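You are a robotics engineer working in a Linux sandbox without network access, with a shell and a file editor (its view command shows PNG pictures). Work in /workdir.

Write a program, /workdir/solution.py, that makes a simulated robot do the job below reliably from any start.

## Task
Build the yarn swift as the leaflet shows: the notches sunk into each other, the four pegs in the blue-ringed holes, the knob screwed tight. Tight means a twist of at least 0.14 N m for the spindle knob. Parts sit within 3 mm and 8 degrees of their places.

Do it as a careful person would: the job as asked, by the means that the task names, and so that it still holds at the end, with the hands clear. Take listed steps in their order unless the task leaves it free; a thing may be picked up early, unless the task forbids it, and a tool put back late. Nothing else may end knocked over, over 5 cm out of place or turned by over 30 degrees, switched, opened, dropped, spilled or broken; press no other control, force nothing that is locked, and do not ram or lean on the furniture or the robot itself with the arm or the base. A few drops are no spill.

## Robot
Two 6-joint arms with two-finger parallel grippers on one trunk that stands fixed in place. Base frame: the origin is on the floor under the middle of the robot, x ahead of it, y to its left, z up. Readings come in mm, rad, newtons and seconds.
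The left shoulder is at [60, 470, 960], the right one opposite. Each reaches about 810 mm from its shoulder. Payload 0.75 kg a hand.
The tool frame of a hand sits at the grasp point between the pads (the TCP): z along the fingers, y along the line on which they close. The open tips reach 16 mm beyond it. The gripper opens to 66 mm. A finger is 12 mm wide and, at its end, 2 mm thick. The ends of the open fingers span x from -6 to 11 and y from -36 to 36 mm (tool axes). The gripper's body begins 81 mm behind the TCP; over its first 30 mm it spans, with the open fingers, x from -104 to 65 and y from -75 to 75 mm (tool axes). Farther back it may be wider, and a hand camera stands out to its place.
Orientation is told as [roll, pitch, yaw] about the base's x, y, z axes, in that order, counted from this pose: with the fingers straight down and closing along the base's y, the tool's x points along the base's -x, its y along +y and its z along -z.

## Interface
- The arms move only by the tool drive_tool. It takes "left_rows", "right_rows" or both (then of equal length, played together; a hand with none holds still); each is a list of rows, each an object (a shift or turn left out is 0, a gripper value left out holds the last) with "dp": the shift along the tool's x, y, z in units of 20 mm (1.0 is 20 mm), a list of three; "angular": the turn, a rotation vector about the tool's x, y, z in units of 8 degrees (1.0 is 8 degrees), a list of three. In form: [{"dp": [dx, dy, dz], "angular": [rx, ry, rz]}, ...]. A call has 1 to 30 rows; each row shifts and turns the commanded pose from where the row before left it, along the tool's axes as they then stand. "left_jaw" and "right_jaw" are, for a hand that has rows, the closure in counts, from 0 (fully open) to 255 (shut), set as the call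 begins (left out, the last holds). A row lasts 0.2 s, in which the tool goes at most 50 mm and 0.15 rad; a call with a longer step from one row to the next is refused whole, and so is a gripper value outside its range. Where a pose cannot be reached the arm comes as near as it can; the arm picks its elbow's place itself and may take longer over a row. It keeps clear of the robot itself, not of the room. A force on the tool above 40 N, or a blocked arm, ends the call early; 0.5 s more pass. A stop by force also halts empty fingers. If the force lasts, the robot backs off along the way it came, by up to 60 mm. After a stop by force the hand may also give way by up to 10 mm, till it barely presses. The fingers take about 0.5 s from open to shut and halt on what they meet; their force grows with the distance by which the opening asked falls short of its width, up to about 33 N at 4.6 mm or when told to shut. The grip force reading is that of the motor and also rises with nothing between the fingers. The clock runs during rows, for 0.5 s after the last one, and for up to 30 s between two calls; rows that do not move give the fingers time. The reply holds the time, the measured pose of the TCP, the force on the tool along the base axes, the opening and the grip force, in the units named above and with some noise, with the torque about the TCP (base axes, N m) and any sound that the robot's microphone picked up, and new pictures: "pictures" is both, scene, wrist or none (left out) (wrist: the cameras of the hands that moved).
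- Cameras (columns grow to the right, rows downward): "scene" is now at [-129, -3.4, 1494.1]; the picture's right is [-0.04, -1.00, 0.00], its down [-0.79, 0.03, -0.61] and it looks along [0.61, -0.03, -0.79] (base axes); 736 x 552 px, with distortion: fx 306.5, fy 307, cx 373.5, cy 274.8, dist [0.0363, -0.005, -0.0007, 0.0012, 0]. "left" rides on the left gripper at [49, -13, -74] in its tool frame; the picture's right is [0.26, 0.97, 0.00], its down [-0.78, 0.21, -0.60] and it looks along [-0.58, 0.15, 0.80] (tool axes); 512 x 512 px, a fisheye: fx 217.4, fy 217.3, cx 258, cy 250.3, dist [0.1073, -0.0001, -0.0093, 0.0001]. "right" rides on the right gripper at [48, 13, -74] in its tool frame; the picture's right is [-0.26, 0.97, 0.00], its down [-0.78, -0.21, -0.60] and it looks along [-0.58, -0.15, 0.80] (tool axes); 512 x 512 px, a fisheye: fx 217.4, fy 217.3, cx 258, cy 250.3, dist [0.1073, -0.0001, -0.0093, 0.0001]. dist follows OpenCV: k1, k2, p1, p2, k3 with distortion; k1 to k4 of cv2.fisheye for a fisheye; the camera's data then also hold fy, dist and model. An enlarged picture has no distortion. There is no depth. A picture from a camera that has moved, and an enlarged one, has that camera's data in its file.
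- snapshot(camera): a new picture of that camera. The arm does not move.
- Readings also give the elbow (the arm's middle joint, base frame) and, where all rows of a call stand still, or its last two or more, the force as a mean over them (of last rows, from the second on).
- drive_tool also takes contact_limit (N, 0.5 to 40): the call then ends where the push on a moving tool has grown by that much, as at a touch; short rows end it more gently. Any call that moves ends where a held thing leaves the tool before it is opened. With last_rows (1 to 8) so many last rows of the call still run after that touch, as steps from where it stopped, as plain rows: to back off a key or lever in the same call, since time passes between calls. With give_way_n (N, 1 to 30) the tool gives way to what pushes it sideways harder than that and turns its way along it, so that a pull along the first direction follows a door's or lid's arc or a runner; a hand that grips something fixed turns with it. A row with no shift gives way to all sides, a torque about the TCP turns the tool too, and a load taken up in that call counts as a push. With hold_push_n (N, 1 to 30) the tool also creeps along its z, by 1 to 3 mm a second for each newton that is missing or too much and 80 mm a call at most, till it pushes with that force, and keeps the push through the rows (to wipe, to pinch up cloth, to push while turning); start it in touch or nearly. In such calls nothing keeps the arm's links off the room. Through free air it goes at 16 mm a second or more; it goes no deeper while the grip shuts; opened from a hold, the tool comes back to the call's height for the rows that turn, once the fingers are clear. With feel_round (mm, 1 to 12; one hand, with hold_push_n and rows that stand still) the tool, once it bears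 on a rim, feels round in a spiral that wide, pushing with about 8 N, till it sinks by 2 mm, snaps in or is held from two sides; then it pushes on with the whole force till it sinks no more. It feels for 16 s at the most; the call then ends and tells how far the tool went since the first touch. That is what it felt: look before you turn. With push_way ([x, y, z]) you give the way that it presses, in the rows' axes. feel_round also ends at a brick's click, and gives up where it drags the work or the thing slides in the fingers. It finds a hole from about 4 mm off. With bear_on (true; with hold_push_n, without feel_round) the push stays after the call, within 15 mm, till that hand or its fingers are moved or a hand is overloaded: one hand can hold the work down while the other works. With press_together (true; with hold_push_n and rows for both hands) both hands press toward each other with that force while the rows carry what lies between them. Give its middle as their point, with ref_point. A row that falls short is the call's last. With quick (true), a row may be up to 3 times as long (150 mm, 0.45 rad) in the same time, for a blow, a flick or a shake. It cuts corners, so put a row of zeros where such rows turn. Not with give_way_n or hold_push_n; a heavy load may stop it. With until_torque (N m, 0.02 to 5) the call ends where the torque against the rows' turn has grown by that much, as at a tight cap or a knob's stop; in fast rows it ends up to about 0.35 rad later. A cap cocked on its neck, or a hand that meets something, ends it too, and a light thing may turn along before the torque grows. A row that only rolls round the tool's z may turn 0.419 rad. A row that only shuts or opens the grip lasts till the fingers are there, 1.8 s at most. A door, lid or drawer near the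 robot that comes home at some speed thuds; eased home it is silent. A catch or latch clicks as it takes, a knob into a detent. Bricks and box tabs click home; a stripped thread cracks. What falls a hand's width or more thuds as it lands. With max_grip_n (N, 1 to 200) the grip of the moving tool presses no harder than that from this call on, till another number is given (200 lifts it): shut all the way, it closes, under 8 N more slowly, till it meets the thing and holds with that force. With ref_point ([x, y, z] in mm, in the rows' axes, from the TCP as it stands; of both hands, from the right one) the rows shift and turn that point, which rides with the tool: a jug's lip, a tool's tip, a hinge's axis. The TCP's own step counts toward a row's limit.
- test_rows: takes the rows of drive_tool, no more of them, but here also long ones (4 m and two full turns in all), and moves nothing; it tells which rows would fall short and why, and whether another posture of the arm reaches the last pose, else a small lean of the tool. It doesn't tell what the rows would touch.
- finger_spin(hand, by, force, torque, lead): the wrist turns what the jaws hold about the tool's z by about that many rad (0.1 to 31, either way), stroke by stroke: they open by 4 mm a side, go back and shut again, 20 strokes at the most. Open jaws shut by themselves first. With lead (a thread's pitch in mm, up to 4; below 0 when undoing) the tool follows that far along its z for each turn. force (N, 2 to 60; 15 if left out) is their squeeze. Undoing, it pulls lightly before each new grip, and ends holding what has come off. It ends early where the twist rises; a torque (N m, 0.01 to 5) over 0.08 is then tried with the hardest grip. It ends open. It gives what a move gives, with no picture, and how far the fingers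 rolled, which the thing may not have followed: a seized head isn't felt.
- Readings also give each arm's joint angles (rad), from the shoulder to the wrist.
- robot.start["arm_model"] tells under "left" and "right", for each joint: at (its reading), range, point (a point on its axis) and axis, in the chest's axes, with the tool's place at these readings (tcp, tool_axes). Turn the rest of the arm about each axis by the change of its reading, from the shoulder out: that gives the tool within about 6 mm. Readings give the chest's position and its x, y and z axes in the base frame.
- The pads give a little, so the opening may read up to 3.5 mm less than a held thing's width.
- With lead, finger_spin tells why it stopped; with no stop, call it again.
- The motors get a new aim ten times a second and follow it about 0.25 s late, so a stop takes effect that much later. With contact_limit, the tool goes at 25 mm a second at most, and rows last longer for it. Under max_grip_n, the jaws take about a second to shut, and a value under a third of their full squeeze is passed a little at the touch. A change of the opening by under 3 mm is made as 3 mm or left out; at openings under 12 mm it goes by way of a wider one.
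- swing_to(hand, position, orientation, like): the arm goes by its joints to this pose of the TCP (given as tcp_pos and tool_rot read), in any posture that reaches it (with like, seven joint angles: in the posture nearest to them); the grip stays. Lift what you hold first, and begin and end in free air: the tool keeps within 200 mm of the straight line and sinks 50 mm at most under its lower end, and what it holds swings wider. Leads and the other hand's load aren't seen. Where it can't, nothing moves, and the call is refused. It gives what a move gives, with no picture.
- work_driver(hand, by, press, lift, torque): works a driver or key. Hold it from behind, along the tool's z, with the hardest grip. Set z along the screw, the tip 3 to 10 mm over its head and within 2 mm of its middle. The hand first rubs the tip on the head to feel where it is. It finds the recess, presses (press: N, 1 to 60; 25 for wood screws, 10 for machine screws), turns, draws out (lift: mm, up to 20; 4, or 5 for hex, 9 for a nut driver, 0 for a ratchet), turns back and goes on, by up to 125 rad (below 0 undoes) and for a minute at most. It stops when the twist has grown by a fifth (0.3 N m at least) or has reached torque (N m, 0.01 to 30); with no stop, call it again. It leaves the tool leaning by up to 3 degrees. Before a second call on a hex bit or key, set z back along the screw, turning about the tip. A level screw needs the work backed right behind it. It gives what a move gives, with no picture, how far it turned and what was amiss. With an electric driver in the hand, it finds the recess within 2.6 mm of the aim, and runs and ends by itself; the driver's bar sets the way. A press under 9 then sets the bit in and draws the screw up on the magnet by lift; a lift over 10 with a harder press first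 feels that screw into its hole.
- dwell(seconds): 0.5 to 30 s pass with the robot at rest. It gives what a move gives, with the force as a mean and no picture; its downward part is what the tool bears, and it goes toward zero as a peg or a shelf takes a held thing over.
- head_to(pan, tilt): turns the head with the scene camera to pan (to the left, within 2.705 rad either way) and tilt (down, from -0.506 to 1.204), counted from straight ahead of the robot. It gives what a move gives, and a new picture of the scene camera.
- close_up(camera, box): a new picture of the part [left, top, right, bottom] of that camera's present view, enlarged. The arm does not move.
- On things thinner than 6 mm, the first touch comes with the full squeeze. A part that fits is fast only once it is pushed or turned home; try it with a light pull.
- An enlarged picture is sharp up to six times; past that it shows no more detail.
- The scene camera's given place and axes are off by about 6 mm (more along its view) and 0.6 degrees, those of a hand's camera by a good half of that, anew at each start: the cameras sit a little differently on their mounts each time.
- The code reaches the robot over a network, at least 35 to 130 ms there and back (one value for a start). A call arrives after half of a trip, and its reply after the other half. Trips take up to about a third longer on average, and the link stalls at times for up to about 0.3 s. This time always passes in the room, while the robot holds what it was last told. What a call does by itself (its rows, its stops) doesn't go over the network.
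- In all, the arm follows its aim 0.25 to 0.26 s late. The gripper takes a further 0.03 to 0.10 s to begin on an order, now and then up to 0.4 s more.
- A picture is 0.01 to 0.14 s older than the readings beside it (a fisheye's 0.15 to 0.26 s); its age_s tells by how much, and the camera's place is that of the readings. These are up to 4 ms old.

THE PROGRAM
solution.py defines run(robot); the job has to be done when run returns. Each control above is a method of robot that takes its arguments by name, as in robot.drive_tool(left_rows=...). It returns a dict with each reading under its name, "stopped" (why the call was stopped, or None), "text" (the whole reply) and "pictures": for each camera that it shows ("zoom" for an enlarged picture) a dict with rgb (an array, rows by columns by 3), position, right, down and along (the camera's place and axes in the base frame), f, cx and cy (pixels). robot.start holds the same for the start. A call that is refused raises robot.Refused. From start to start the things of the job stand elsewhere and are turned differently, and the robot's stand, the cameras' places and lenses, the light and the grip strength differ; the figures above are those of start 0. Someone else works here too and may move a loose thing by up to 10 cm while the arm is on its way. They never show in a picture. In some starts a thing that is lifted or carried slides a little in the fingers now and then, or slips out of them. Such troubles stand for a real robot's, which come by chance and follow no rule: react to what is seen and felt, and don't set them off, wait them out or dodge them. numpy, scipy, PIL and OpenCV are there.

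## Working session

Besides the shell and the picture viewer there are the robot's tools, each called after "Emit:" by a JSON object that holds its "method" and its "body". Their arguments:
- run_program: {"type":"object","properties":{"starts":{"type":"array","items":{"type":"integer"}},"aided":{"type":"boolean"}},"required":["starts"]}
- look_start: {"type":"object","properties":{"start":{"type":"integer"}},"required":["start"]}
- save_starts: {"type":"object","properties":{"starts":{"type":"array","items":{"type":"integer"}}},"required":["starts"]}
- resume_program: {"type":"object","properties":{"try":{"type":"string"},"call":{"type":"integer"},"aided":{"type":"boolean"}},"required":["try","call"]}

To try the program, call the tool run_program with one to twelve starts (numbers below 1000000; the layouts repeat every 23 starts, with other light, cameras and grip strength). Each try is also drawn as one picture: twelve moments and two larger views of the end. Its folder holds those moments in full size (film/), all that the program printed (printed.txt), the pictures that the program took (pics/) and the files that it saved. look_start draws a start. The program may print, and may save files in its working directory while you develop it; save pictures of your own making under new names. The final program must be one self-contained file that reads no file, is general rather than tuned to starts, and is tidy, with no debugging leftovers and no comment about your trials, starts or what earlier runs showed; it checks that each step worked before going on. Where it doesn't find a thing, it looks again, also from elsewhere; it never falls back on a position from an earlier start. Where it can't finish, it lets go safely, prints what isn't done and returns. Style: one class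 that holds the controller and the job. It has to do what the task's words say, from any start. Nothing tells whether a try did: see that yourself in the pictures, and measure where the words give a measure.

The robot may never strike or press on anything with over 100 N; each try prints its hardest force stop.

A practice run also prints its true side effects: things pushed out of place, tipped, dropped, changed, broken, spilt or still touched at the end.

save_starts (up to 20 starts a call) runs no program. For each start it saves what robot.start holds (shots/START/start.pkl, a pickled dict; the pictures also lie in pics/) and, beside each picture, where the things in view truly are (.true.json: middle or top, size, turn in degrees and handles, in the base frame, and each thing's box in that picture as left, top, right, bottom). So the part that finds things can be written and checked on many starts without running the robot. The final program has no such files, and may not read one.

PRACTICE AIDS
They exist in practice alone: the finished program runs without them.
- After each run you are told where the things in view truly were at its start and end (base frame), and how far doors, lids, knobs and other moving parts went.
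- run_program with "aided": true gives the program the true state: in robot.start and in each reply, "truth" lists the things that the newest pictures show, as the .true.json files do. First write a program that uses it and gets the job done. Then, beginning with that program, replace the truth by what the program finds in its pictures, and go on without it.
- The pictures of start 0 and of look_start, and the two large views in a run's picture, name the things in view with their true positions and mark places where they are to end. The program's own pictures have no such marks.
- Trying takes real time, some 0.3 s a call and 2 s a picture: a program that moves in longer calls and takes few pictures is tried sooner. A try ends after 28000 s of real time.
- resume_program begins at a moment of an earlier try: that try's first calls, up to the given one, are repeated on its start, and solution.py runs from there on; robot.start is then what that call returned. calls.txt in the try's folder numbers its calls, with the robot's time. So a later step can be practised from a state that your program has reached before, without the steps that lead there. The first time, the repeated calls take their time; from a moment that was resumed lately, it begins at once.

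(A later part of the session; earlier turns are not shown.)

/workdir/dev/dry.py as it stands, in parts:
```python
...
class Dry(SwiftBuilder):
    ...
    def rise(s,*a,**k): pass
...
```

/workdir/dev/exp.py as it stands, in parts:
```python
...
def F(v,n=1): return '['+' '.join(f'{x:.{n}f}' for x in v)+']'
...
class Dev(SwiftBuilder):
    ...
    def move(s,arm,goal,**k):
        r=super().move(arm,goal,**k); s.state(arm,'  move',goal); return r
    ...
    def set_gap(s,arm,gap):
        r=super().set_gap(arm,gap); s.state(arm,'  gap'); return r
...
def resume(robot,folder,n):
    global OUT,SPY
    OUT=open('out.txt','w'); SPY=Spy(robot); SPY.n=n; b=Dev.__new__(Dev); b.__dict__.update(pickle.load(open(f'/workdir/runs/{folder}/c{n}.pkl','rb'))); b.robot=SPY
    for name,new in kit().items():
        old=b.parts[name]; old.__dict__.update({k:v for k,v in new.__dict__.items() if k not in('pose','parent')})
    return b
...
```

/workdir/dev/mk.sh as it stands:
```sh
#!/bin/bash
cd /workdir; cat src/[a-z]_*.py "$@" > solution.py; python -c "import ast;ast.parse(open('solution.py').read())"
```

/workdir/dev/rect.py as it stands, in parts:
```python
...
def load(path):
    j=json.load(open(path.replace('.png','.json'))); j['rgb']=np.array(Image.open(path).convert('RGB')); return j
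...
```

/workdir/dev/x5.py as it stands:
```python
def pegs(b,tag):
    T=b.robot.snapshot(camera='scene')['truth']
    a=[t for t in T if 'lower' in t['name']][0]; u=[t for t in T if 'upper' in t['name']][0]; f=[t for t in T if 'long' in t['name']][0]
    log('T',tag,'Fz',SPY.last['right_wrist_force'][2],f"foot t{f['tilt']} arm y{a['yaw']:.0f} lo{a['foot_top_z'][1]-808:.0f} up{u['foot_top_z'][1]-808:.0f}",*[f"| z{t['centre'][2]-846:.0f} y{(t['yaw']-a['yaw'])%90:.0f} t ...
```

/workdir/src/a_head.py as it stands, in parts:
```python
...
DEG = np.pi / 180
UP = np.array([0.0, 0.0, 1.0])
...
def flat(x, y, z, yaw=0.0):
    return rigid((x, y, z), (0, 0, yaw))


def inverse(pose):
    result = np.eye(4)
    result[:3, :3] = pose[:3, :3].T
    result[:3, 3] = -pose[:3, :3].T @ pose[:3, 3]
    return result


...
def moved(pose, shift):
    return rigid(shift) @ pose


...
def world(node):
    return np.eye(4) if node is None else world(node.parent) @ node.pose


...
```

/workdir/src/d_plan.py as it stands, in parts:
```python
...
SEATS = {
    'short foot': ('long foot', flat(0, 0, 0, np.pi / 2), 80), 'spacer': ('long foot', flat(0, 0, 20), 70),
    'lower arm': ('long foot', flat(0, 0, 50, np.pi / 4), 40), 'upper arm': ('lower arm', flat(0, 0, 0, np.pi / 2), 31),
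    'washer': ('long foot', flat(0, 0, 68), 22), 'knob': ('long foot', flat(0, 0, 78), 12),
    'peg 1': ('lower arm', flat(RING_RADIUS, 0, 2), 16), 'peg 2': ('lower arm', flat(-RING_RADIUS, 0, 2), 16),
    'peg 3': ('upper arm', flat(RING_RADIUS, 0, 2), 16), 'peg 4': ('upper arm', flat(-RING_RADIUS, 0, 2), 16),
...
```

```bash
cd /workdir && ls runs | tail -20; cat runs/039_start24/out.txt | cut -c1-200 | head -90
```

```text
023_start24
024_start24
025_start24
026_start24
027_start24
028_start24
029_start24
030_start24
031_start24
032_start24
033_start24
034_start24
035_start23
035_start24
035_start25
035_start41
036_start24
037_start24
038_start24
039_start24
[306] TAKE peg 3 right cost 0.9 at [0 0 52] z [-0.20 -0.35 -0.91] cpu 0
[308] travel [1.6 1.2 0.2 0.2 -0.3 0.4] F [0 -0 2] gap 37.4
[309] look right hand [0.3 -0.0 0.5 0.0 -0.0 -0.0] | block 1.00 [-0.1 0.0 0.0 0.0 -0.0 0.0] | lower arm 0.00 [0.0 0.0 0.0 0.0 0.0 0.0] 
[310]   move [-0.3 -0.5 -0.1 -0.2 -0.2 -0.1] F [1 0 1] gap 37.4
[311] look right hand [0.1 0.0 0.2 0.0 0.0 -0.0] | block 1.00 [-0.1 0.1 0.0 -0.0 -0.0 -0.1] | lower arm 0.00 [0.0 0.0 0.0 0.0 0.0 0.0] 
[312]   move [0.4 0.3 0.6 0.2 0.1 -0.1] F [1 0 0] gap 37.4
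[313]   gap  F [-0 1 1] gap 12.4
[314]   move [-0.3 1.1 -1.0 0.2 0.4 0.1] F [0 0 -2] gap 12.4
[315] look right hand [-0.1 0.1 -0.2 0.0 -0.0 -0.0] | peg 3 0.89 [0.6 0.6 -0.3 1.6 -1.4 0.0] | lower arm 0.00 [0.0 0.0 0.0 0.0 0.0 0.0] 
[316] travel [-3.7 2.1 1.3 -0.0 -0.3 0.3] F [-4 -6 -1] gap 12.4
[317] look right hand [0.2 0.1 0.4 0.0 -0.0 0.0] | long foot 1.00 [0.5 0.7 0.0 0.0 0.0 -0.1] | peg 3 0.82 [-0.9 -1.1 -0.1 -0.7 0.5 0.0] | lower arm 0.00 [0.0 -0.1 0.0 0.1 0.0 0.1] 
[318]   move [1.2 -2.2 -1.2 -0.0 -0.1 0.1] F [-2 -2 -0] gap 12.4
[319] look right hand [-0.0 -0.0 0.0 0.0 0.0 -0.0] | peg 3 0.87 [0.5 0.5 -0.0 0.2 -0.2 0.0] | lower arm 0.00 [-0.0 -0.1 0.0 0.0 0.0 -0.0] 
[320]   move [0.7 0.2 1.7 -0.2 -0.1 -0.2] F [0 0 -2] gap 12.4
[321]   move [1.4 0.8 2.4 0.1 -0.4 0.0] F [4 4 -1] gap 12.4
[322]   move [1.1 0.5 1.6 0.2 -0.4 0.0] F [3 5 -2] gap 12.4
[322] KEPT
[323]   move [0.0 0.6 0.2 0.1 0.1 0.0] F [1 0 2] gap 12.4
[324] T in [-0.0 -0.7 11.2] Fz 1.9 foot t0 arm y-39 lo0 up0 | z0 y45 t0 | z1 y45 t0 | z12 y45 t1
[325]   move [0.2 1.0 0.9 0.1 0.0 0.0] F [-0 -0 2] gap 12.4
[326]   move [0.0 1.0 1.7 0.1 0.1 0.1] F [-0 -0 2] gap 12.4
[327] T h3 [-0.1 -1.1 4.7] Fz 2.1 foot t0 arm y-39 lo0 up7 | z0 y45 t0 | z1 y46 t0 | z6 y45 t1
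[328]   gap  F [-2 -3 -0] gap 24.5
[329] T    open Fz -0.5 foot t0 arm y-45 lo0 up0 | z1 y20 t4 | z1 y75 t6 | z1 y75 t4
[330]   move [1.3 1.1 1.1 0.3 -0.2 -0.3] F [4 5 -1] gap 24.5
[331]   move [-0.1 0.6 0.5 0.1 0.2 0.4] F [4 5 -1] gap 24.5
[332]   gap  F [4 3 -0] gap 12.4
[333] T    shut [-0.3 1.0 1.0] Fz -0.1 foot t0 arm y-40 lo0 up1 | z1 y20 t4 | z1 y75 t6 | z1 y72 t4
[334]   move [0.3 -0.1 -1.7 -0.3 0.1 0.2] F [-0 -0 -3] gap 12.4
[335] SLIDE peg 3 [5.4 -0.9 -1.8 0.3 -4.3 -0.1]
[335] look right hand [-0.2 -0.4 0.5 -0.1 -0.0 0.0] | peg 3 0.88 [-0.2 2.0 -0.4 -3.6 2.4 -0.0] | lower arm 0.00 [-0.2 0.0 0.1 0.5 -0.0 -2.3] 
[336]   move [2.4 -2.4 -2.9 -0.5 0.0 0.1] F [-4 -7 -3] gap 12.4
[337]   move [2.5 -1.9 -0.9 -0.2 -0.2 -0.1] F [7 7 -1] gap 12.4
[338] T h3 [-2.6 2.4 2.1] Fz -1.1 foot t0 arm y-42 lo0 up7 | z1 y20 t4 | z1 y75 t6 | z6 y71 t3
[339]   gap  F [5 8 0] gap 24.5
[340] T    open Fz 0.3 foot t0 arm y-42 lo0 up0 | z1 y20 t4 | z1 y75 t6 | z1 y71 t1
[341]   move [1.0 -0.0 1.4 0.0 -0.2 -0.1] F [-4 -5 0] gap 24.5
[342]   move [0.7 -0.3 1.1 -0.0 -0.1 -0.0] F [0 1 0] gap 24.5
[343]   move [0.7 -0.3 1.1 -0.0 -0.1 -0.0] F [0 0 -1] gap 24.5
[344]   move [0.6 -0.4 1.0 -0.1 -0.0 -0.0] F [-1 -2 0] gap 24.5
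[345]   gap  F [4 4 1] gap 12.4
[346] T    shut [-0.6 0.4 0.4] Fz 0.6 foot t0 arm y-42 lo0 up2 | z1 y20 t4 | z1 y75 t6 | z0 y72 t1
[347]   move [-0.2 -0.7 -2.6 -0.2 -0.0 -0.0] F [1 1 -3] gap 12.4
[348] SLIDE peg 3 [0.4 -0.5 3.1 0.2 -0.4 -0.1]
[348] look right hand [-0.0 0.1 -0.2 -0.1 0.0 -0.0] | peg 3 0.92 [-1.2 -0.6 -3.1 -0.2 0.4 0.0] | lower arm 0.00 [-0.1 -0.2 -0.1 -0.2 -0.0 0.4] 
[349]   move [0.5 -0.2 -5.0 -0.3 0.2 -0.1] F [-5 -6 -4] gap 12.4
[350]   move [0.4 0.1 -1.6 -0.1 0.2 -0.2] F [5 7 -1] gap 12.4
[351] T h5 [-0.1 0.1 3.4] Fz -1.1 foot t0 arm y-41 lo0 up6 | z1 y20 t4 | z1 y75 t6 | z6 y71 t1
[352]   gap  F [2 4 -2] gap 24.5
[353] T    open Fz -1.5 foot t0 arm y-41 lo0 up0 | z1 y20 t4 | z1 y75 t6 | z1 y71 t1
[354]   move [-0.3 -1.0 -3.4 -0.1 0.2 -0.2] F [-3 -3 0] gap 24.5
[355]   move [-0.2 -0.6 -0.5 -0.2 0.1 0.3] F [-3 -2 -2] gap 24.5
[356]   gap  F [-1 -0 -0] gap 12.4
[357] T    shut [0.4 0.7 0.1] Fz -0.3 foot t0 arm y-41 lo0 up0 | z1 y20 t4 | z1 y75 t6 | z1 y71 t1
[358]   move [-0.2 -0.7 -0.9 -0.2 0.1 0.1] F [1 1 -4] gap 12.4
[359] SLIDE peg 3 [-2.4 -0.1 2.5 0.1 1.9 -0.0]
[359] look right hand [0.1 0.0 0.2 -0.0 -0.0 0.0] | peg 3 0.94 [-0.8 -0.9 -1.4 1.7 -0.8 0.0] | lower arm 0.00 [-0.1 0.1 0.1 0.4 0.0 0.2] 
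[360]   move [-0.6 -0.3 -4.1 -0.1 0.2 -0.0] F [6 8 -2] gap 12.4
[361]   move [-0.3 -0.6 0.4 -0.1 0.0 -0.1] F [-1 -1 -1] gap 12.4
[362] T h2 [0.3 0.7 2.4] Fz -1.4 foot t0 arm y-41 lo0 up7 | z1 y20 t4 | z1 y75 t6 | z6 y70 t2
[363]   gap  F [-2 -4 -0] gap 24.5
[364] T    open Fz -0.1 foot t0 arm y-41 lo0 up0 | z1 y20 t4 | z1 y75 t6 | z1 y70 t0
[365]   move [-0.1 0.0 -1.0 -0.1 0.1 -0.1] F [-4 -4 1] gap 24.5
[366]   gap  F [-0 1 1] gap 12.4
[367] T    shut [-0.1 -1.3 -1.7] Fz 0.8 foot t0 arm y-41 lo0 up1 | z1 y20 t4 | z1 y75 t6 | z1 y71 t0
[368]   move [0.4 -0.1 -0.8 -0.2 0.1 -0.0] F [0 -0 -2] gap 12.4
[369] SLIDE peg 3 [-1.7 0.4 4.2 -0.3 2.5 0.1]
[369] look right hand [-0.0 -0.0 -0.1 0.0 -0.0 0.0] | peg 3 0.82 [0.3 -1.0 -3.2 2.0 -1.5 0.0] | lower arm 0.00 [-0.0 0.2 0.1 0.1 -0.0 0.2] 
[370]   move [-0.8 -0.4 -5.1 -0.5 0.3 -0.3] F [4 7 -3] gap 12.4
[371]   move [-0.5 -0.9 -2.4 -0.3 0.1 -0.3] F [6 7 -3] gap 12.4
[372] T h8 [0.8 1.2 5.6] Fz -3.3 foot t1 arm y-41 lo2 up12 | z3 y20 t3 | z2 y75 t7 | z10 y71 t2
[373]   gap  F [5 6 0] gap 24.5
[374] T    open Fz 0.3 foot t0 arm y-41 lo0 up0 | z1 y20 t4 | z1 y75 t6 | z1 y71 t2
[375]   move [0.4 -0.4 0.3 0.1 -0.0 -0.3] F [-1 -3 0] gap 24.5
[376]   gap  F [-1 -2 1] gap 12.4
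[377] T    shut [0.1 0.6 0.5] Fz 1.4 foot t0 arm y-40 lo0 up1 | z1 y20 t4 | z1 y75 t6 | z1 y70 t2
[378]   move [0.8 -0.5 -1.6 -0.3 0.1 0.1] F [1 -0 -3] gap 12.4
[379] SLIDE peg 3 [-1.5 -0.3 4.3 -0.1 2.2 0.0]
[379] look right hand [-0.1 -0.0 -0.0 0.0 -0.0 -0.0] | peg 3 0.85 [-0.6 -0.6 -3.3 1.9 -1.2 -0.0] | lower arm 0.00 [-0.0 0.0 -0.0 -0.1 -0.0 -0.6] 
[380]   move [0.5 -0.0 -4.7 -0.3 0.2 0.2] F [5 6 -3] gap 12.4
[381]   move [0.3 0.0 -1.3 -0.2 0.0 0.1] F [4 5 -2] gap 12.4
[382] T h4 [-0.2 0.3 2.7] Fz -1.9 foot t0 arm y-41 lo0 up8 | z1 y20 t3 | z1 y75 t6 | z7 y70 t2
[383]   gap  F [4 7 -1] gap 24.5
[384] T    open Fz -1.1 foot t0 arm y-41 lo0 up0 | z1 y20 t4 | z1 y75 t6 | z1 y70 t1
[385]   move [0.3 0.5 0.0 0.0 -0.1 0.1] F [1 -0 2] gap 24.5
[386]   gap  F [-0 -1 0] gap 12.2
[387] T    shut [-0.2 -0.3 0.2] Fz 0.1 foot t0 arm y-41 lo0 up1 | z1 y20 t4 | z1 y75 t6 | z1 y70 t1
[388]   move [-0.2 -0.8 -1.9 -0.3 0.1 0.1] F [0 0 -3] gap 12.1
[389] SLIDE peg 3 [-0.3 -0.0 3.8 -0.1 1.7 0.1]
[389] look right hand [-0.2 -0.0 -0.0 -0.0 -0.0 -0.0] | peg 3 0.92 [0.1 -0.1 -3.4 1.5 -1.0 -0.0] | lower arm 0.00 [-0.0 -0.1 -0.0 -0.1 -0.0 0.1] 
```

```bash
cd /workdir && python - <<'E'
import json,glob
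f=sorted(glob.glob('shots/24/pics/*scene*.true.json'))[0]
T=json.load(open(f))
print(type(T), T.keys() if isinstance(T,dict) else len(T))
for t in (T if isinstance(T,list) else T.get('things',[])):
    print(t)
E
ls start0/pics
```

```text
<class 'dict'> dict_keys(['time_s', 'things'])
{'name': 'long swift foot', 'centre': [437.0, -93.0, 785.0], 'size': [320.0, 36.0, 90.0], 'yaw': -14.0, 'tilt': 0, 'foot_top_z': [740.0, 830.0], 'box': [419, 252, 465, 352]}
{'name': 'short swift foot', 'centre': [452.0, 125.0, 750.0], 'size': [240.0, 36.0, 20.0], 'yaw': -19.0, 'tilt': 0, 'foot_top_z': [740.0, 760.0], 'box': [336, 251, 389, 322]}
{'name': 'tall spacer', 'centre': [605.0, -222.0, 755.0], 'size': [34.0, 34.0, 30.0], 'yaw': -146.0, 'tilt': 0, 'foot_top_z': [740.0, 770.0], 'box': [483, 247, 497, 262]}
{'name': 'lower swift arm', 'centre': [490.0, 446.0, 749.0], 'size': [320.0, 30.0, 18.0], 'yaw': 125.0, 'tilt': 0, 'foot_top_z': [740.0, 758.0], 'box': [196, 239, 311, 288]}
{'name': 'upper swift arm', 'centre': [506.0, 270.0, 749.0], 'size': [320.0, 30.0, 18.0], 'yaw': 1.0, 'tilt': 0, 'foot_top_z': [740.0, 758.0], 'box': [296, 224, 334, 313]}
{'name': 'nylon washer', 'centre': [367.0, -406.0, 745.0], 'size': [32.0, 32.0, 10.0], 'yaw': 141.0, 'tilt': 0, 'foot_top_z': [740.0, 750.0], 'box': [566, 329, 582, 343]}
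{'name': 'skein peg', 'centre': [601.0, -315.0, 802.0], 'size': [17.0, 17.0, 109.0], 'yaw': -96.0, 'tilt': 0, 'foot_top_z': [748.0, 857.0], 'box': [522, 236, 534, 258]}
{'name': 'skein peg', 'centre': [597.0, -358.0, 802.0], 'size': [17.0, 17.0, 109.0], 'yaw': -96.0, 'tilt': 0, 'foot_top_z': [748.0, 857.0], 'box': [538, 234, 556, 261]}
{'name': 'skein peg', 'centre': [593.0, -401.0, 802.0], 'size': [17.0, 17.0, 109.0], 'yaw': -96.0, 'tilt': 0, 'foot_top_z': [748.0, 857.0], 'box': [555, 236, 575, 263]}
{'name': 'skein peg', 'centre': [588.0, -444.0, 802.0], 'size': [17.0, 17.0, 109.0], 'yaw': -96.0, 'tilt': 0, 'foot_top_z': [748.0, 857.0], 'box': [571, 248, 588, 267]}
{'name': 'yarn guide post', 'centre': [584.0, -486.0, 810.0], 'size': [19.0, 14.0, 124.0], 'yaw': -96.0, 'tilt': 0, 'foot_top_z': [748.0, 872.0], 'box': [588, 238, 614, 269]}
{'name': 'spindle knob', 'centre': [451.0, -378.0, 751.0], 'size': [32.0, 32.0, 22.0], 'yaw': 118.0, 'tilt': 0, 'foot_top_z': [740.0, 762.0], 'box': [548, 299, 564, 313]}
{'name': 'peg block', 'centre': [593.0, -401.0, 752.0], 'size': [210.0, 60.0, 24.0], 'yaw': -96.0, 'tilt': 0, 'foot_top_z': [740.0, 764.0], 'box': [515, 248, 600, 282]}
000_left.json
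000_left.png
000_right.json
000_right.png
000_scene.json
000_scene.png
```

```bash
cd /workdir && for r in 036 037 038; do echo == $r; grep -E "\] T " runs/${r}_start24/out.txt | cut -c1-170 | head -45; done
```

```text
== 036
[288] T before t 567 arm y-39 t0 t0 z[790.0, 808.0][790.0, 808.0] | z0 y45 t1
[290] T after t 568 arm y-39 t0 t0 z[790.0, 808.0][790.0, 808.0] | z0 y45 t0
[293] T peg 1 t 570 arm y-39 t0 t0 z[790.0, 808.0][790.0, 808.0] | z0 y45 t0
[295] T dwell t 574 arm y-39 t0 t0 z[790.0, 808.0][790.0, 808.0] | z0 y45 t0
[297] T dwell t 580 arm y-39 t0 t0 z[790.0, 808.0][790.0, 808.0] | z0 y45 t0
[299] T dwell t 590 arm y-39 t0 t0 z[790.0, 808.0][790.0, 808.0] | z0 y45 t0
[301] T dwell t 611 arm y-39 t0 t0 z[790.0, 808.0][790.0, 808.0] | z0 y45 t0
[322] T before t 644 arm y-40 t0 t0 z[790.0, 808.0][790.0, 808.0] | z0 y45 t0 | z2 y46 t1
[324] T after t 646 arm y-40 t0 t0 z[790.0, 808.0][790.0, 808.0] | z0 y45 t0 | z1 y46 t0
[327] T peg 2 t 648 arm y-40 t0 t0 z[790.0, 808.0][790.0, 808.0] | z0 y45 t0 | z0 y46 t0
[329] T dwell t 652 arm y-40 t0 t0 z[790.0, 808.0][790.0, 808.0] | z0 y45 t0 | z0 y46 t0
[331] T dwell t 658 arm y-40 t0 t0 z[790.0, 808.0][790.0, 808.0] | z0 y45 t0 | z0 y46 t0
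[333] T dwell t 668 arm y-40 t0 t0 z[790.0, 808.0][790.0, 808.0] | z0 y45 t0 | z0 y46 t0
[335] T dwell t 689 arm y-40 t0 t0 z[790.0, 808.0][790.0, 808.0] | z0 y45 t0 | z0 y46 t0
[355] T before t 720 arm y-40 t0 t0 z[790.0, 808.0][789.0, 809.0] | z0 y45 t0 | z0 y46 t0 | z0 y36 t2
[357] T after t 722 arm y-40 t0 t0 z[790.0, 808.0][790.0, 808.0] | z0 y45 t0 | z0 y46 t0 | z0 y36 t0
[360] T peg 3 t 724 arm y-40 t0 t0 z[790.0, 808.0][790.0, 808.0] | z0 y45 t0 | z0 y46 t0 | z0 y36 t0
[362] T dwell t 728 arm y-40 t0 t0 z[790.0, 808.0][790.0, 808.0] | z0 y45 t0 | z0 y46 t0 | z0 y36 t0
[364] T dwell t 733 arm y-40 t0 t0 z[790.0, 808.0][790.0, 808.0] | z0 y45 t0 | z0 y46 t0 | z0 y36 t0
[366] T dwell t 744 arm y-40 t0 t0 z[790.0, 808.0][790.0, 808.0] | z0 y45 t0 | z0 y46 t0 | z0 y36 t0
[368] T dwell t 764 arm y-40 t0 t0 z[790.0, 808.0][790.0, 808.0] | z0 y45 t0 | z0 y46 t0 | z0 y36 t0
== 037
[0] T start arm y-39 t0 t1 z[790.0, 808.0][787.0, 811.0] | z0 y45 t0 | z1 y45 t0 | z-1 y36 t2
[0] T hold arm y-39 t0 t1 z[790.0, 808.0][787.0, 811.0] | z0 y45 t0 | z1 y45 t0 | z-1 y36 t2
[0] T hold arm y-39 t0 t1 z[790.0, 808.0][787.0, 811.0] | z0 y45 t0 | z1 y45 t0 | z-1 y36 t2
[0] T hold arm y-39 t0 t1 z[790.0, 808.0][787.0, 811.0] | z0 y45 t0 | z1 y45 t0 | z-1 y36 t2
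[0] T hold arm y-39 t0 t1 z[790.0, 808.0][787.0, 811.0] | z0 y45 t0 | z1 y45 t0 | z-1 y36 t2
[0] T open arm y-40 t0 t0 z[790.0, 808.0][790.0, 808.0] | z3 y69 t5 | z5 y22 t1 | z1 y10 t1
[0] T open arm y-40 t0 t0 z[790.0, 808.0][790.0, 808.0] | z3 y69 t5 | z5 y22 t1 | z1 y10 t1
[0] T open arm y-40 t0 t0 z[790.0, 808.0][790.0, 808.0] | z3 y69 t5 | z5 y22 t1 | z1 y10 t1
[0] T open arm y-40 t0 t0 z[790.0, 808.0][790.0, 808.0] | z3 y69 t5 | z5 y22 t1 | z1 y10 t1
[0] T open arm y-40 t0 t0 z[790.0, 808.0][790.0, 808.0] | z3 y69 t5 | z5 y22 t1 | z1 y10 t1
[0] T open arm y-40 t0 t0 z[790.0, 808.0][790.0, 808.0] | z3 y69 t5 | z5 y22 t1 | z1 y10 t1
[0] T open arm y-40 t0 t0 z[790.0, 808.0][790.0, 808.0] | z3 y69 t5 | z5 y22 t1 | z1 y10 t1
== 038
[329] T start Fz 0.0 foot t0 arm y-42 lo0 up0 | z3 y82 t5 | z7 y13 t7 | z9 y15 t14
[335] T peg 3 d6 at 11.1 Fz -0.6 foot t0 arm y-42 lo0 up0 | z3 y82 t5 | z7 y13 t7 | z9 y15 t14
[337] T peg 3 d12 at 6.2 Fz 1.5 foot t0 arm y-42 lo0 up0 | z3 y82 t5 | z7 y13 t7 | z9 y15 t14
[339] T peg 3 d18 at -4.5 Fz 0.9 foot t0 arm y-42 lo0 up0 | z3 y82 t5 | z7 y13 t7 | z9 y15 t14
[341] T peg 3 d24 at -6.9 Fz 1.6 foot t0 arm y-42 lo0 up0 | z3 y82 t5 | z7 y13 t7 | z9 y15 t14
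[343] T peg 3 d30 at -11.8 Fz 3.2 foot t0 arm y-42 lo0 up4 | z3 y82 t5 | z7 y13 t7 | z7 y15 t13
[345] T peg 3 d36 at -13.2 Fz 4.9 foot t0 arm y-42 lo0 up7 | z3 y81 t5 | z7 y13 t7 | z5 y15 t12
[347] T peg 3 d42 at -17.8 Fz 5.2 foot t0 arm y-42 lo0 up4 | z3 y82 t5 | z7 y13 t7 | z6 y15 t14
[349] T peg 3 d48 at -20.2 Fz 9.1 foot t0 arm y-42 lo0 up9 | z3 y81 t5 | z7 y13 t7 | z4 y15 t13
[351] T peg 3 d54 at -36.1 Fz 1.4 foot t0 arm y-42 lo0 up0 | z3 y82 t5 | z7 y13 t7 | z8 y15 t18
[353] T peg 3 d36 at -18.1 Fz -1.0 foot t0 arm y-42 lo0 up0 | z3 y82 t4 | z7 y13 t7 | z8 y15 t18
[355] T peg 3 d24 at -10.7 Fz -2.6 foot t0 arm y-42 lo0 up0 | z3 y82 t4 | z7 y13 t7 | z8 y15 t18
[357] T peg 3 d18 at -4.4 Fz -2.4 foot t0 arm y-42 lo0 up0 | z3 y82 t4 | z7 y13 t7 | z8 y15 t18
[359] T peg 3 d12 at 1.2 Fz -1.3 foot t0 arm y-42 lo0 up0 | z3 y82 t4 | z7 y13 t7 | z8 y15 t18
[361] T peg 3 d0 at 16.0 Fz -2.0 foot t0 arm y-42 lo0 up0 | z3 y82 t4 | z7 y13 t7 | z8 y15 t18
[363] T peg 3 d-20 at 39.4 Fz -1.7 foot t0 arm y-42 lo0 up0 | z3 y82 t4 | z7 y13 t7 | z8 y15 t18
[371] T peg 2 d6 at 11.7 Fz 1.8 foot t0 arm y-42 lo0 up0 | z3 y82 t4 | z7 y13 t7 | z8 y15 t18
[373] T peg 2 d12 at 5.8 Fz 0.8 foot t0 arm y-42 lo0 up0 | z3 y82 t4 | z7 y13 t7 | z8 y15 t18
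[375] T peg 2 d18 at 1.6 Fz 2.6 foot t0 arm y-42 lo1 up1 | z4 y82 t4 | z6 y13 t7 | z8 y15 t18
[377] T peg 2 d24 at -2.2 Fz 6.3 foot t0 arm y-42 lo8 up2 | z9 y82 t2 | z2 y13 t5 | z9 y16 t18
[379] T peg 2 d30 at -3.6 Fz 9.4 foot t0 arm y-42 lo10 up2 | z10 y81 t1 | z1 y13 t5 | z9 y16 t18
[381] T peg 2 d36 at -15.4 Fz 4.2 foot t0 arm y-42 lo6 up2 | z7 y81 t3 | z3 y15 t7 | z9 y15 t18
[383] T peg 2 d42 at -23.0 Fz 3.3 foot t0 arm y-44 lo0 up0 | z3 y81 t4 | z6 y15 t9 | z8 y15 t19
[385] T peg 2 d48 at -27.0 Fz 4.1 foot t0 arm y-45 lo0 up0 | z3 y82 t4 | z6 y16 t9 | z8 y16 t19
[387] T peg 2 d54 at -32.7 Fz 4.8 foot t0 arm y-45 lo1 up0 | z3 y82 t4 | z6 y16 t9 | z8 y16 t19
[389] T peg 2 d36 at -19.4 Fz -2.0 foot t0 arm y-44 lo5 up2 | z0 y81 t6 | z10 y15 t10 | z8 y15 t19
[391] T peg 2 d24 at -8.5 Fz -3.1 foot t0 arm y-45 lo1 up1 | z2 y82 t5 | z7 y16 t9 | z8 y16 t19
[393] T peg 2 d18 at -1.4 Fz -2.8 foot t0 arm y-45 lo0 up0 | z3 y82 t4 | z7 y16 t9 | z8 y16 t19
[395] T peg 2 d12 at 5.2 Fz -2.1 foot t0 arm y-45 lo0 up0 | z3 y82 t4 | z7 y16 t9 | z8 y16 t19
[397] T peg 2 d0 at 15.9 Fz -1.9 foot t0 arm y-45 lo0 up0 | z3 y82 t4 | z7 y16 t9 | z8 y16 t19
[399] T peg 2 d-20 at 36.4 Fz -2.0 foot t0 arm y-45 lo0 up0 | z3 y82 t4 | z7 y16 t9 | z8 y16 t19
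```

```bash
cd /workdir && for r in 026 027 028 029 030 031 032 033 034; do echo == $r; grep -E "TRUTH|\] T " runs/${r}_start24/out.txt | cut -c1-190 | head -14; done; cat dev/x3.py dev/x4.py
```

```text
== 026
[2] TRUTH now | long swift [372 -39 785] y-87 t0 | lower swif [370 1 799] y-42 t0 | upper swif [370 1 799] y48 t0 | nylon wash [370 1 813] y50 t0 | skein peg [452 -73 846] y-73 t0
[5] TRUTH now | long swift [372 -39 785] y-87 t0 | lower swif [370 1 799] y-42 t0 | upper swif [370 1 799] y48 t0 | nylon wash [370 1 813] y50 t0 | skein peg [452 -73 846] y-73 t0
[7] TRUTH later | long swift [372 -39 785] y-87 t0 | lower swif [370 1 799] y-42 t0 | upper swif [370 1 799] y48 t0 | nylon wash [370 1 813] y50 t0 | skein peg [452 -73 846] y-73 t0
== 027
[2] TRUTH now | long swift [372 -39 785] y-87 t0 | lower swif [370 1 799] y-42 t0 | skein peg [452 -73 846] y-73 t0 | skein peg [289 73 862] y-27 t1
== 028
[2] TRUTH now | long swift [372 -39 785] y-87 t0 | lower swif [370 1 800] y-44 t4 | skein peg [446 -73 854] y-75 t4 | skein peg [289 77 852] y-27 t2
== 029
== 030
== 031
== 032
== 033
== 034
[366] TRUTH end | long swift [373 -38 785] y-87 t0 | yarn guide [380 -180 806] y93 t0
def run(robot):
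    b=resume(robot,'023_start24/pegs.pkl',264); P=b.parts
    for name in ('peg 1','peg 2'):
        part,(parent,seat,entry)=P[name],SEATS[name]; parent=P[parent]
        b.choose_peg(part,world(parent)@seat)
        arm=b.fetch(part,world(parent)@seat)
        seat=seat@b.best_turn(arm,world(parent)@seat)
        goal=lambda h: world(parent)@moved(seat,h*UP)@inverse(part.pose)
        b.travel(arm,goal(36)); b.look_at(arm,P['long foot'])
        b.move(arm,goal(20),step=5); b.look(arm); b.settle(arm,goal(20),carry(part.pose,(0,0,0)),.9,3)
        for h in (12,6,0,-4,-8,-12,-16,-20,-25,-30,0):
            b.move(arm,goal(h),step=4,free=False)
            truth(b,arm,f'h{h} est {six(inverse(world(parent)@seat)@world(part))}','peg','lower','long')
        b.release(arm,part,parent); part.pose=seat
        b.move(arm,moved(arm.hand.pose,45*UP)); b.look(arm); b.done.append(name)
        truth(b,arm,'left','peg','lower','long')
def run(robot):
    b=resume(robot,'023_start24/pegs.pkl',264); P=b.parts
    part=P['post']; foot=P['long foot']
    parent,seat0,entry=SEATS['post']; parent=P[parent]
    arm=b.fetch(part,world(parent)@seat0); keep(b,'held')
    turn0=b.best_turn(arm,world(parent)@seat0)
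    for dyaw in (45,-30,22,10,0):
            turn=turn0@flat(0,0,0,dyaw*DEG)
            goal=lambda h: world(parent)@seat0@flat(0,0,h)@turn@inverse(part.pose)
            now=lambda: inverse(world(parent)@seat0)@world(part)
            b.travel(arm,goal(34))
            b.look_at(arm,foot)
            b.move(arm,goal(23),step=5); b.settle(arm,goal(21),carry(part.pose,(0,0,0)),.7,4)
            est=[F(now()[:3,3])]
            for h in (14,9,4,-1)+((-5,-10,-15,-20) if dyaw==0 else ()):
                b.move(arm,goal(h),step=4,free=False)
                T=b.robot.snapshot(camera='right')['truth']
                a=[t for t in T if 'long' in t['name']][0]; p=[t for t in T if 'post' in t['name']][0]
                est.append(F(now()[:3,3])+f"z{p['centre'][2]-806:.0f}F{SPY.last['right_wrist_force'][2]:.0f}")
                if now()[2,3]>h+4 and dyaw: break
            log('TRIAL',dyaw,'rel',p['yaw']-a['yaw'],*est,'| t',p['tilt'])
            if dyaw: b.move(arm,goal(18),step=4,free=False); b.move(arm,goal(34),step=5,free=False)
    b.move(arm,goal(now()[2,3]),free=False)
    b.release(arm,part,parent); b.move(arm,moved(arm.hand.pose,45*UP)); b.look(arm); truth(b,arm,'end','post','long')
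```

```bash
cd /workdir && cat > dev/x7.py <<'E'
def run(robot):
    b=resume(robot,'039_start24',322); arm=b.arms[1]; p=b.parts['peg 3']
    parent,seat,entry=SEATS['peg 3']; parent=b.parts[parent]
    seat=seat@flat(0,0,0,135*DEG)
    goal=lambda h,y=0: world(parent)@moved(seat@flat(0,0,0,y*DEG),h*UP)@inverse(p.pose)
    now=lambda: F((inverse(world(parent)@seat)@world(p))[:3,3])
    for h in (11,4,0,-4,-8,-12,-16,-20,-10,-2):
        b.move(arm,goal(h),step=4,free=False); pegs(b,f'h{h} '+now())
    for y in (12,24,36,45):
        b.move(arm,goal(-2,y),step=4,free=False); pegs(b,f'y{y} '+now())
    arm.held=None; b.set_gap(arm,24); pegs(b,'   open')
    b.rise(arm,45); pegs(b,'   up')
E
dev/mk.sh dev/exp.py dev/x5.py dev/x7.py
```

```text
(no output)
```

Emit:
{"method": "resume_program", "body": {"try": "039_start24", "call": 322, "aided": true}}

```text
start 24: the program ran to its end; ended at 650 s after 32 calls; force stops 0; side effects: none; picture: runs/040_start24/film.png
truly, at the start (base frame, mm): long swift foot middle [437.0, -93.0, 785.0], turned -14.0 degrees; short swift foot middle [452.0, 125.0, 750.0], turned -19.0 degrees; tall spacer middle [605.0, -222.0, 755.0], turned -146.0 degrees; lower swift arm middle [490.0, 446.0, 749.0], turned 125.0 degrees; upper swift arm middle [506.0, 270.0, 749.0], turned 1.0 degrees; nylon washer middle [367.0, -406.0, 745.0], turned 141.0 degrees; skein peg middle [601.0, -315.0, 802.0], turned -96.0 degrees; skein peg middle [597.0, -358.0, 802.0], turned -96.0 degrees; skein peg middle [593.0, -401.0, 802.0], turned -96.0 degrees; skein peg middle [588.0, -444.0, 802.0], turned -96.0 degrees; yarn guide post middle [584.0, -486.0, 810.0], turned -96.0 degrees; spindle knob middle [451.0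, -378.0, 751.0], turned 118.0 degrees; peg block middle [593.0, -401.0, 752.0], turned -96.0 degrees
truly, at the end (base frame, mm): long swift foot middle [365.0, -65.0, 785.0], turned -85.0 degrees; short swift foot middle [361.0, -25.0, 750.0], turned 5.0 degrees; tall spacer middle [361.0, -25.0, 775.0], turned -153.0 degrees; lower swift arm middle [362.0, -25.0, 799.0], turned -38.0 degrees; upper swift arm middle [361.0, -26.0, 799.0], turned 52.0 degrees; nylon washer middle [361.0, -25.0, 813.0], turned 62.0 degrees; skein peg middle [448.0, -93.0, 846.0], turned -83.0 degrees; skein peg middle [275.0, 42.0, 846.0], turned 7.0 degrees; skein peg middle [428.0, 61.0, 847.0], turned 54.0 degrees; skein peg middle [588.0, -444.0, 802.0], turned -96.0 degrees; yarn guide post middle [584.0, -486.0, 810.0], turned -96.0 degrees; spindle knob middle [361.0, -25.0, 830.0], turned -57.0 degrees; swift leaflet middle [783.0, -170.0, 873.0], turned -101.0 degrees
```

```bash
cd /workdir && cat runs/040_start24/out.txt | cut -c1-200
```

```text
[323]   move [0.1 0.7 0.1 0.1 0.1 0.1] F [0 1 2] gap 12.4
[324] T h11 [-0.1 -0.7 11.1] Fz 2.0 foot t0 arm y-39 lo0 up0 | z0 y45 t0 | z1 y45 t0 | z12 y45 t1
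[325]   move [-0.2 0.6 0.9 0.1 0.0 0.2] F [1 1 2] gap 12.4
[326] T h4 [0.1 -0.8 4.9] Fz 1.8 foot t0 arm y-39 lo0 up0 | z0 y45 t0 | z1 y46 t0 | z6 y45 t1
[327]   move [0.4 0.3 -0.2 -0.1 0.0 -0.0] F [-2 -2 0] gap 12.4
[328] T h0 [-0.4 -0.2 -0.2] Fz 0.5 foot t0 arm y-39 lo0 up0 | z0 y45 t0 | z1 y45 t0
[329]   move [0.1 0.9 1.4 0.1 0.0 0.0] F [-1 -0 3] gap 12.4
[330] T h-4 [-0.2 -1.0 -2.6] Fz 2.8 foot t0 arm y-39 lo0 up4 | z0 y45 t0 | z1 y46 t0
[331]   move [0.3 1.3 3.7 0.3 -0.1 -0.0] F [-2 -1 3] gap 12.4
[332] T h-8 [-0.5 -1.6 -4.2] Fz 2.8 foot t0 arm y-39 lo0 up7 | z0 y45 t0 | z1 y46 t0
[333]   move [1.2 2.1 6.7 0.5 -0.3 -0.1] F [0 0 4] gap 12.4
[334] T h-12 [-1.8 -2.4 -5.3] Fz 4.4 foot t0 arm y-39 lo1 up9 | z0 y45 t1 | z1 y46 t1
[335]   move [2.0 3.2 9.0 1.1 -0.6 -0.2] F [-2 -2 7] gap 12.4
[336] T h-16 [-3.1 -4.0 -6.9] Fz 7.2 foot t0 arm y-39 lo1 up11 | z1 y45 t2 | z1 y46 t2
[337]   move [2.4 4.3 12.1 1.3 -0.9 -0.0] F [-3 -2 9] gap 12.4
[338] T h-20 [-4.0 -5.2 -7.8] Fz 9.3 foot t0 arm y-39 lo1 up12 | z1 y45 t3 | z1 y45 t3
[339]   move [1.9 3.2 4.8 0.8 -0.5 0.0] F [2 2 2] gap 12.4
[340] T h-10 [-2.8 -3.7 -5.1] Fz 1.5 foot t0 arm y-39 lo0 up8 | z1 y45 t1 | z1 y45 t1
[341]   move [0.2 1.3 1.9 0.5 -0.3 0.1] F [6 8 -1] gap 12.4
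[342] T h-2 [-0.7 -1.8 -0.1] Fz -0.9 foot t0 arm y-39 lo0 up0 | z0 y44 t0 | z0 y45 t0
[343]   move [0.1 0.5 0.9 0.3 -0.2 0.1] F [-5 -5 0] gap 12.4
[344] T y12 [-0.4 -0.8 -1.1] Fz 0.3 foot t0 arm y-39 lo0 up1 | z0 y44 t0 | z1 y45 t0 | z0 y60 t1
[345]   move [-2.5 2.6 1.5 0.2 -0.0 -0.2] F [-6 -5 -0] gap 12.4
[346] T y24 [2.2 -3.1 -0.5] Fz -0.2 foot t0 arm y-39 lo0 up0 | z0 y45 t0 | z1 y45 t0 | z1 y71 t1
[347]   move [-2.7 3.4 1.2 0.1 0.4 -0.2] F [-7 -5 0] gap 12.4
[348] T y36 [2.7 -3.8 -0.8] Fz 0.4 foot t0 arm y-38 lo0 up1 | z0 y45 t0 | z1 y45 t0 | z0 y82 t1
[349]   move [-3.5 0.7 2.3 0.6 -0.1 0.1] F [-1 -1 0] gap 12.4
[350] T y45 [3.2 -1.7 0.3] Fz 0.2 foot t0 arm y-38 lo0 up1 | z0 y45 t0 | z1 y46 t0 | z1 y2 t1
[351]   gap  F [-2 -3 0] gap 24.5
[352] T    open Fz 0.4 foot t0 arm y-38 lo0 up0 | z0 y45 t0 | z0 y45 t0 | z1 y2 t1
[353]   move [-3.3 -4.7 6.1 0.5 -0.8 -0.1] F [3 3 -1] gap 24.5
[354] T    up Fz -0.6 foot t0 arm y-38 lo0 up0 | z0 y45 t0 | z0 y45 t0 | z1 y2 t1
```

```bash
cd /workdir && for s in 23 25; do echo == $s; grep -n -B16 -A6 "slipped" runs/035_start$s/out.txt | cut -c1-220 | head -40; done
```

```text
== 23
186-[144]   move [1.6 1.3 -0.5 -0.0 0.2 -0.2] F [1 1 -3] gap 46.3
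187-[145] look right hand [0.1 0.1 0.1 0.0 0.0 -0.0] | long foot 0.95 [0.0 -0.4 0.0 0.0 -0.0 0.3] 
188-[145]   locate spacer long foot [1.00 15.00] [0.3 -0.0 -0.3 0.2 0.3 0.0] at [411 -14 760]
189-[145] STEP lower arm t 323.1
190-[145] TAKE lower arm left cost 1.6 at [0 0 12] z [-0.21 0.00 -0.98] cpu 38
191-[147] travel [1.0 -1.9 0.9 0.3 0.0 -0.1] F [1 -2 -0] gap 46.3
192-[148] travel [-0.3 -0.7 -1.1 -0.2 -0.3 -0.2] F [-4 -0 2] gap 53.8
193-[149] look left hand [-0.2 0.3 0.0 0.1 -0.2 0.0] | lower arm 0.97 [-0.5 -0.6 0.0 0.0 0.0 0.3] 
194-[150]   move [0.6 0.2 -0.0 -0.0 -0.2 0.0] F [-4 1 2] gap 53.8
195-[151] look left hand [-0.1 -0.0 0.1 0.1 -0.1 0.0] | lower arm 0.99 [-0.2 0.2 0.0 0.0 0.0 -0.0] 
196-[152]   move [-0.0 0.2 -0.6 -0.2 0.1 0.0] F [-1 -0 1] gap 53.8
197-[153]   gap  F [-3 1 4] gap 29.5
198-[154]   move [-1.7 0.1 -2.2 0.1 0.6 0.3] F [1 1 -3] gap 29.5
199-[155] look left hand [-0.0 0.0 0.1 -0.0 -0.0 -0.0] | lower arm 1.00 [0.1 0.1 0.0 0.3 -0.4 0.1] 
200-[157]   ! drive_tool ['stopped in row 14 (left hand): the held thing left the tool; the commanded pose is now the'] M [-0.06, -0.07, 0.02] [-0.07, 0.02, -0.02]
201-[158] LOWERED 3 calls
202:[158] SETBACK Setback('the lower arm has slipped out of the fingers')
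203-[158] RECOVER
204-[159]   gap  F [0 -2 -0] gap 12.0
205-[160]   move [0.5 0.1 2.2 -0.1 -0.1 0.4] F [1 -1 -3] gap 12.0
206-[162] travel [1.4 1.3 2.0 0.3 0.2 0.3] F [2 1 1] gap 12.0
207-[166]   locate lower arm long foot [0.04 278.00] [-0.2 0.1 -16.6 -0.2 0.2 34.2] at [410 -14 773]
208-[166]   locate lower arm None [0.59 123.00] [19.6 -1.9 0.0 -0.0 -0.0 -0.4] at [455 57 740]
== 25
154-[121]   move [0.4 -0.2 -0.3 0.1 0.1 0.1] F [0 1 -2] gap 46.5
155-[122] look right hand [-0.1 -0.0 0.0 0.0 -0.0 0.0] | long foot 1.00 [0.4 -0.0 0.0 -0.0 -0.0 0.0] 
156-[122]   locate spacer long foot [0.80 13.00] [-0.1 0.0 0.1 0.0 0.1 -0.0] at [369 -9 760]
157-[122] STEP lower arm t 268.4
158-[122] TAKE lower arm left cost 1.3 at [0 -0 12] z [-0.21 0.00 -0.98] cpu 31
159-[124] travel [-4.4 -0.3 -2.6 0.3 -0.1 -0.4] F [-0 1 2] gap 46.5
160-[126] travel [-0.6 0.1 -3.3 0.4 0.5 -0.2] F [-2 1 2] gap 53.6
161-[127] look left hand [0.1 -0.5 0.3 0.1 0.0 -0.0] | lower arm 0.97 [0.1 -0.4 -0.0 0.0 0.0 0.1] 
162-[128]   move [1.0 0.5 0.2 -0.0 0.1 0.1] F [1 -1 1] gap 53.6
163-[129] look left hand [-0.0 0.2 0.4 -0.1 -0.2 0.0] | lower arm 0.96 [-0.0 0.1 0.0 -0.0 -0.0 -0.0] 
164-[130]   move [-0.5 -0.0 0.4 0.1 -0.1 0.0] F [1 0 2] gap 53.6
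165-[131]   gap  F [-1 -0 2] gap 29.8
166-[132]   move [-0.6 0.1 -1.2 -0.1 0.1 -0.0] F [2 -2 -4] gap 29.8
167-[133] look left hand [0.0 -0.2 -0.0 0.0 0.0 0.0] | lower arm 0.94 [0.0 -0.2 -0.1 -1.0 0.2 -0.1] 
168-[134]   ! drive_tool ['stopped in row 12 (left hand): the held thing left the tool; the commanded pose is now the'] M [-0.03, -0.08, -0.02] [0.07, 0.03, -0.04]
169-[135] LOWERED 2 calls
170:[135] SETBACK Setback('the lower arm has slipped out of the fingers')
171-[135] RECOVER
172-[136]   gap  F [3 -3 -1] gap 12.1
173-[137]   move [-1.2 1.5 0.8 -0.0 0.0 0.2] F [1 1 -2] gap 12.1
174-[139] travel [-1.0 -1.1 1.6 0.2 -0.3 -0.3] F [2 2 -0] gap 12.1
175-[143]   locate lower arm long foot [0.02 197.00] [-0.2 -0.0 2.0 -0.2 0.2 35.0] at [369 -9 792]
176-[143]   locate lower arm None [1.00 250.00] [5.7 1.8 0.0 0.0 0.0 0.7] at [459 162 740]
```

```bash
cd /workdir && for s in 23 24 25 41; do echo == $s; awk '/TAKE/{t=$0; f=1} f&&/  gap /{print substr(t,1,75), "=>", $NF; f=0} /SLIDE/{print}' runs/035_start$s/out.txt | head -30; done
```

```text
== 23
[28] TAKE washer left cost 2.0 at [-0 0 11] z [0.10 -0.18 -0.98] cpu 28 => 30.9
[48] TAKE long foot left cost 9.8 at [109 0 14] z [-0.57 0.00 -0.82] cpu 32 => 35.6
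[65] TAKE long foot right cost 0.9 at [34 -0 11] z [0.00 0.00 -1.00] cpu 33 => 35.6
[79] SLIDE long foot [0.3 0.1 3.7 -1.1 -0.1 -0.1]
[84] TAKE short foot left cost 2.5 at [-0 0 15] z [0.21 -0.00 -0.98] cpu 34 => 35.7
[116] TAKE spacer right cost 0.1 at [0 -0 21] z [0.00 0.21 -0.98] cpu 36 => 32.3
[131] SLIDE spacer [-0.0 -0.3 2.6 0.2 3.3 -0.0]
[145] TAKE lower arm left cost 1.6 at [0 0 12] z [-0.21 0.00 -0.98] cpu 38 => 29.5
== 24
[29] TAKE long foot right cost 0.0 at [34 0 11] z [0.00 0.00 -1.00] cpu 24 => 35.5
[46] TAKE short foot left cost 2.4 at [0 0 15] z [-0.21 0.00 -0.98] cpu 25 => 35.6
[79] TAKE spacer right cost 0.5 at [0 0 22] z [0.39 -0.11 -0.91] cpu 26 => 32.8
[106] TAKE lower arm left cost 0.7 at [-0 -0 12] z [0.21 0.00 -0.98] cpu 28 => 29.7
[132] TAKE upper arm left cost 2.4 at [0 0 15] z [-0.21 0.00 -0.98] cpu 30 => 29.7
[159] TAKE washer right cost 1.7 at [-0 0 12] z [-0.11 0.39 -0.91] cpu 32 => 30.6
[184] TAKE knob right cost 0.0 at [-1 -0 12] z [0.00 0.00 -1.00] cpu 34 => 30.4
[268] TAKE peg 1 right cost 0.5 at [-0 0 52] z [-0.29 -0.29 -0.91] cpu 38 => 12.4
[287] TAKE peg 2 right cost 0.5 at [0 0 52] z [-0.35 -0.20 -0.91] cpu 40 => 12.4
[306] TAKE peg 3 right cost 0.9 at [0 0 52] z [-0.20 -0.35 -0.91] cpu 42 => 12.4
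== 25
[29] TAKE washer right cost 1.9 at [-0 0 11] z [0.21 0.00 -0.98] cpu 25 => 30.4
[46] TAKE long foot right cost 1.2 at [9 0 11] z [0.00 0.00 -1.00] cpu 26 => 35.6
[66] TAKE short foot left cost 2.3 at [-0 0 15] z [-0.21 0.00 -0.98] cpu 27 => 35.6
[95] TAKE spacer right cost 0.3 at [0 0 21] z [-0.15 0.15 -0.98] cpu 29 => 32.5
[122] TAKE lower arm left cost 1.3 at [0 -0 12] z [-0.21 0.00 -0.98] cpu 31 => 29.8
[143] TAKE lower arm left cost 0.8 at [-0 0 12] z [-0.21 0.00 -0.98] cpu 34 => 29.8
[168] TAKE upper arm left cost 2.7 at [-0 0 15] z [0.21 -0.00 -0.98] cpu 35 => 29.4
[199] TAKE washer right cost 1.7 at [-0 -0 12] z [0.41 0.00 -0.91] cpu 38 => 30.4
[223] TAKE knob right cost 0.3 at [-1 0 12] z [0.00 0.00 -1.00] cpu 40 => 30.7
[315] TAKE peg 1 right cost 0.5 at [-0 0 52] z [-0.41 0.00 -0.91] cpu 44 => 12.7
[336] TAKE peg 2 right cost 0.5 at [-0 -0 52] z [-0.41 0.00 -0.91] cpu 46 => 12.7
[362] TAKE peg 3 right cost 0.5 at [0 0 52] z [-0.41 0.00 -0.91] cpu 48 => 12.7
== 41
[29] TAKE washer right cost 1.6 at [-0 0 10] z [0.00 0.00 -1.00] cpu 24 => 30.9
[45] TAKE long foot right cost 3.2 at [9 0 14] z [0.57 0.00 -0.82] cpu 25 => 35.4
[63] TAKE short foot right cost 19.0 at [-100 0 14] z [0.71 0.00 -0.71] cpu => 35.4
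[80] TAKE short foot right cost 2.3 at [0 0 15] z [0.21 0.00 -0.98] cpu 31 => 35.7
[109] TAKE spacer right cost 1.6 at [-0 0 23] z [0.51 -0.29 -0.81] cpu 33 => 33.0
[130] TAKE lower arm left cost 1.0 at [0 0 12] z [0.21 0.00 -0.98] cpu 34 => 29.6
[154] TAKE upper arm left cost 2.3 at [0 0 15] z [0.21 0.00 -0.98] cpu 36 => 29.6
[186] TAKE washer right cost 1.8 at [0 0 11] z [-0.10 0.18 -0.98] cpu 38 => 30.6
[210] TAKE knob right cost 0.5 at [0 -1 12] z [0.00 0.00 -1.00] cpu 40 => 30.6
[290] TAKE peg 1 right cost 0.5 at [-0 0 52] z [-0.20 -0.35 -0.91] cpu 45 => 12.6
[311] TAKE peg 2 right cost 0.5 at [0 0 52] z [-0.41 0.00 -0.91] cpu 46 => 12.6
[329] TAKE peg 3 right cost 0.5 at [0 0 52] z [-0.41 0.00 -0.91] cpu 48 => 12.6
[351] TAKE peg 4 right cost 0.5 at [0 0 52] z [-0.41 0.00 -0.91] cpu 50 => 12.6
[373] TAKE post right cost 0.5 at [-0 -0 52] z [-0.35 -0.20 -0.91] cpu 52 => 12.6
```

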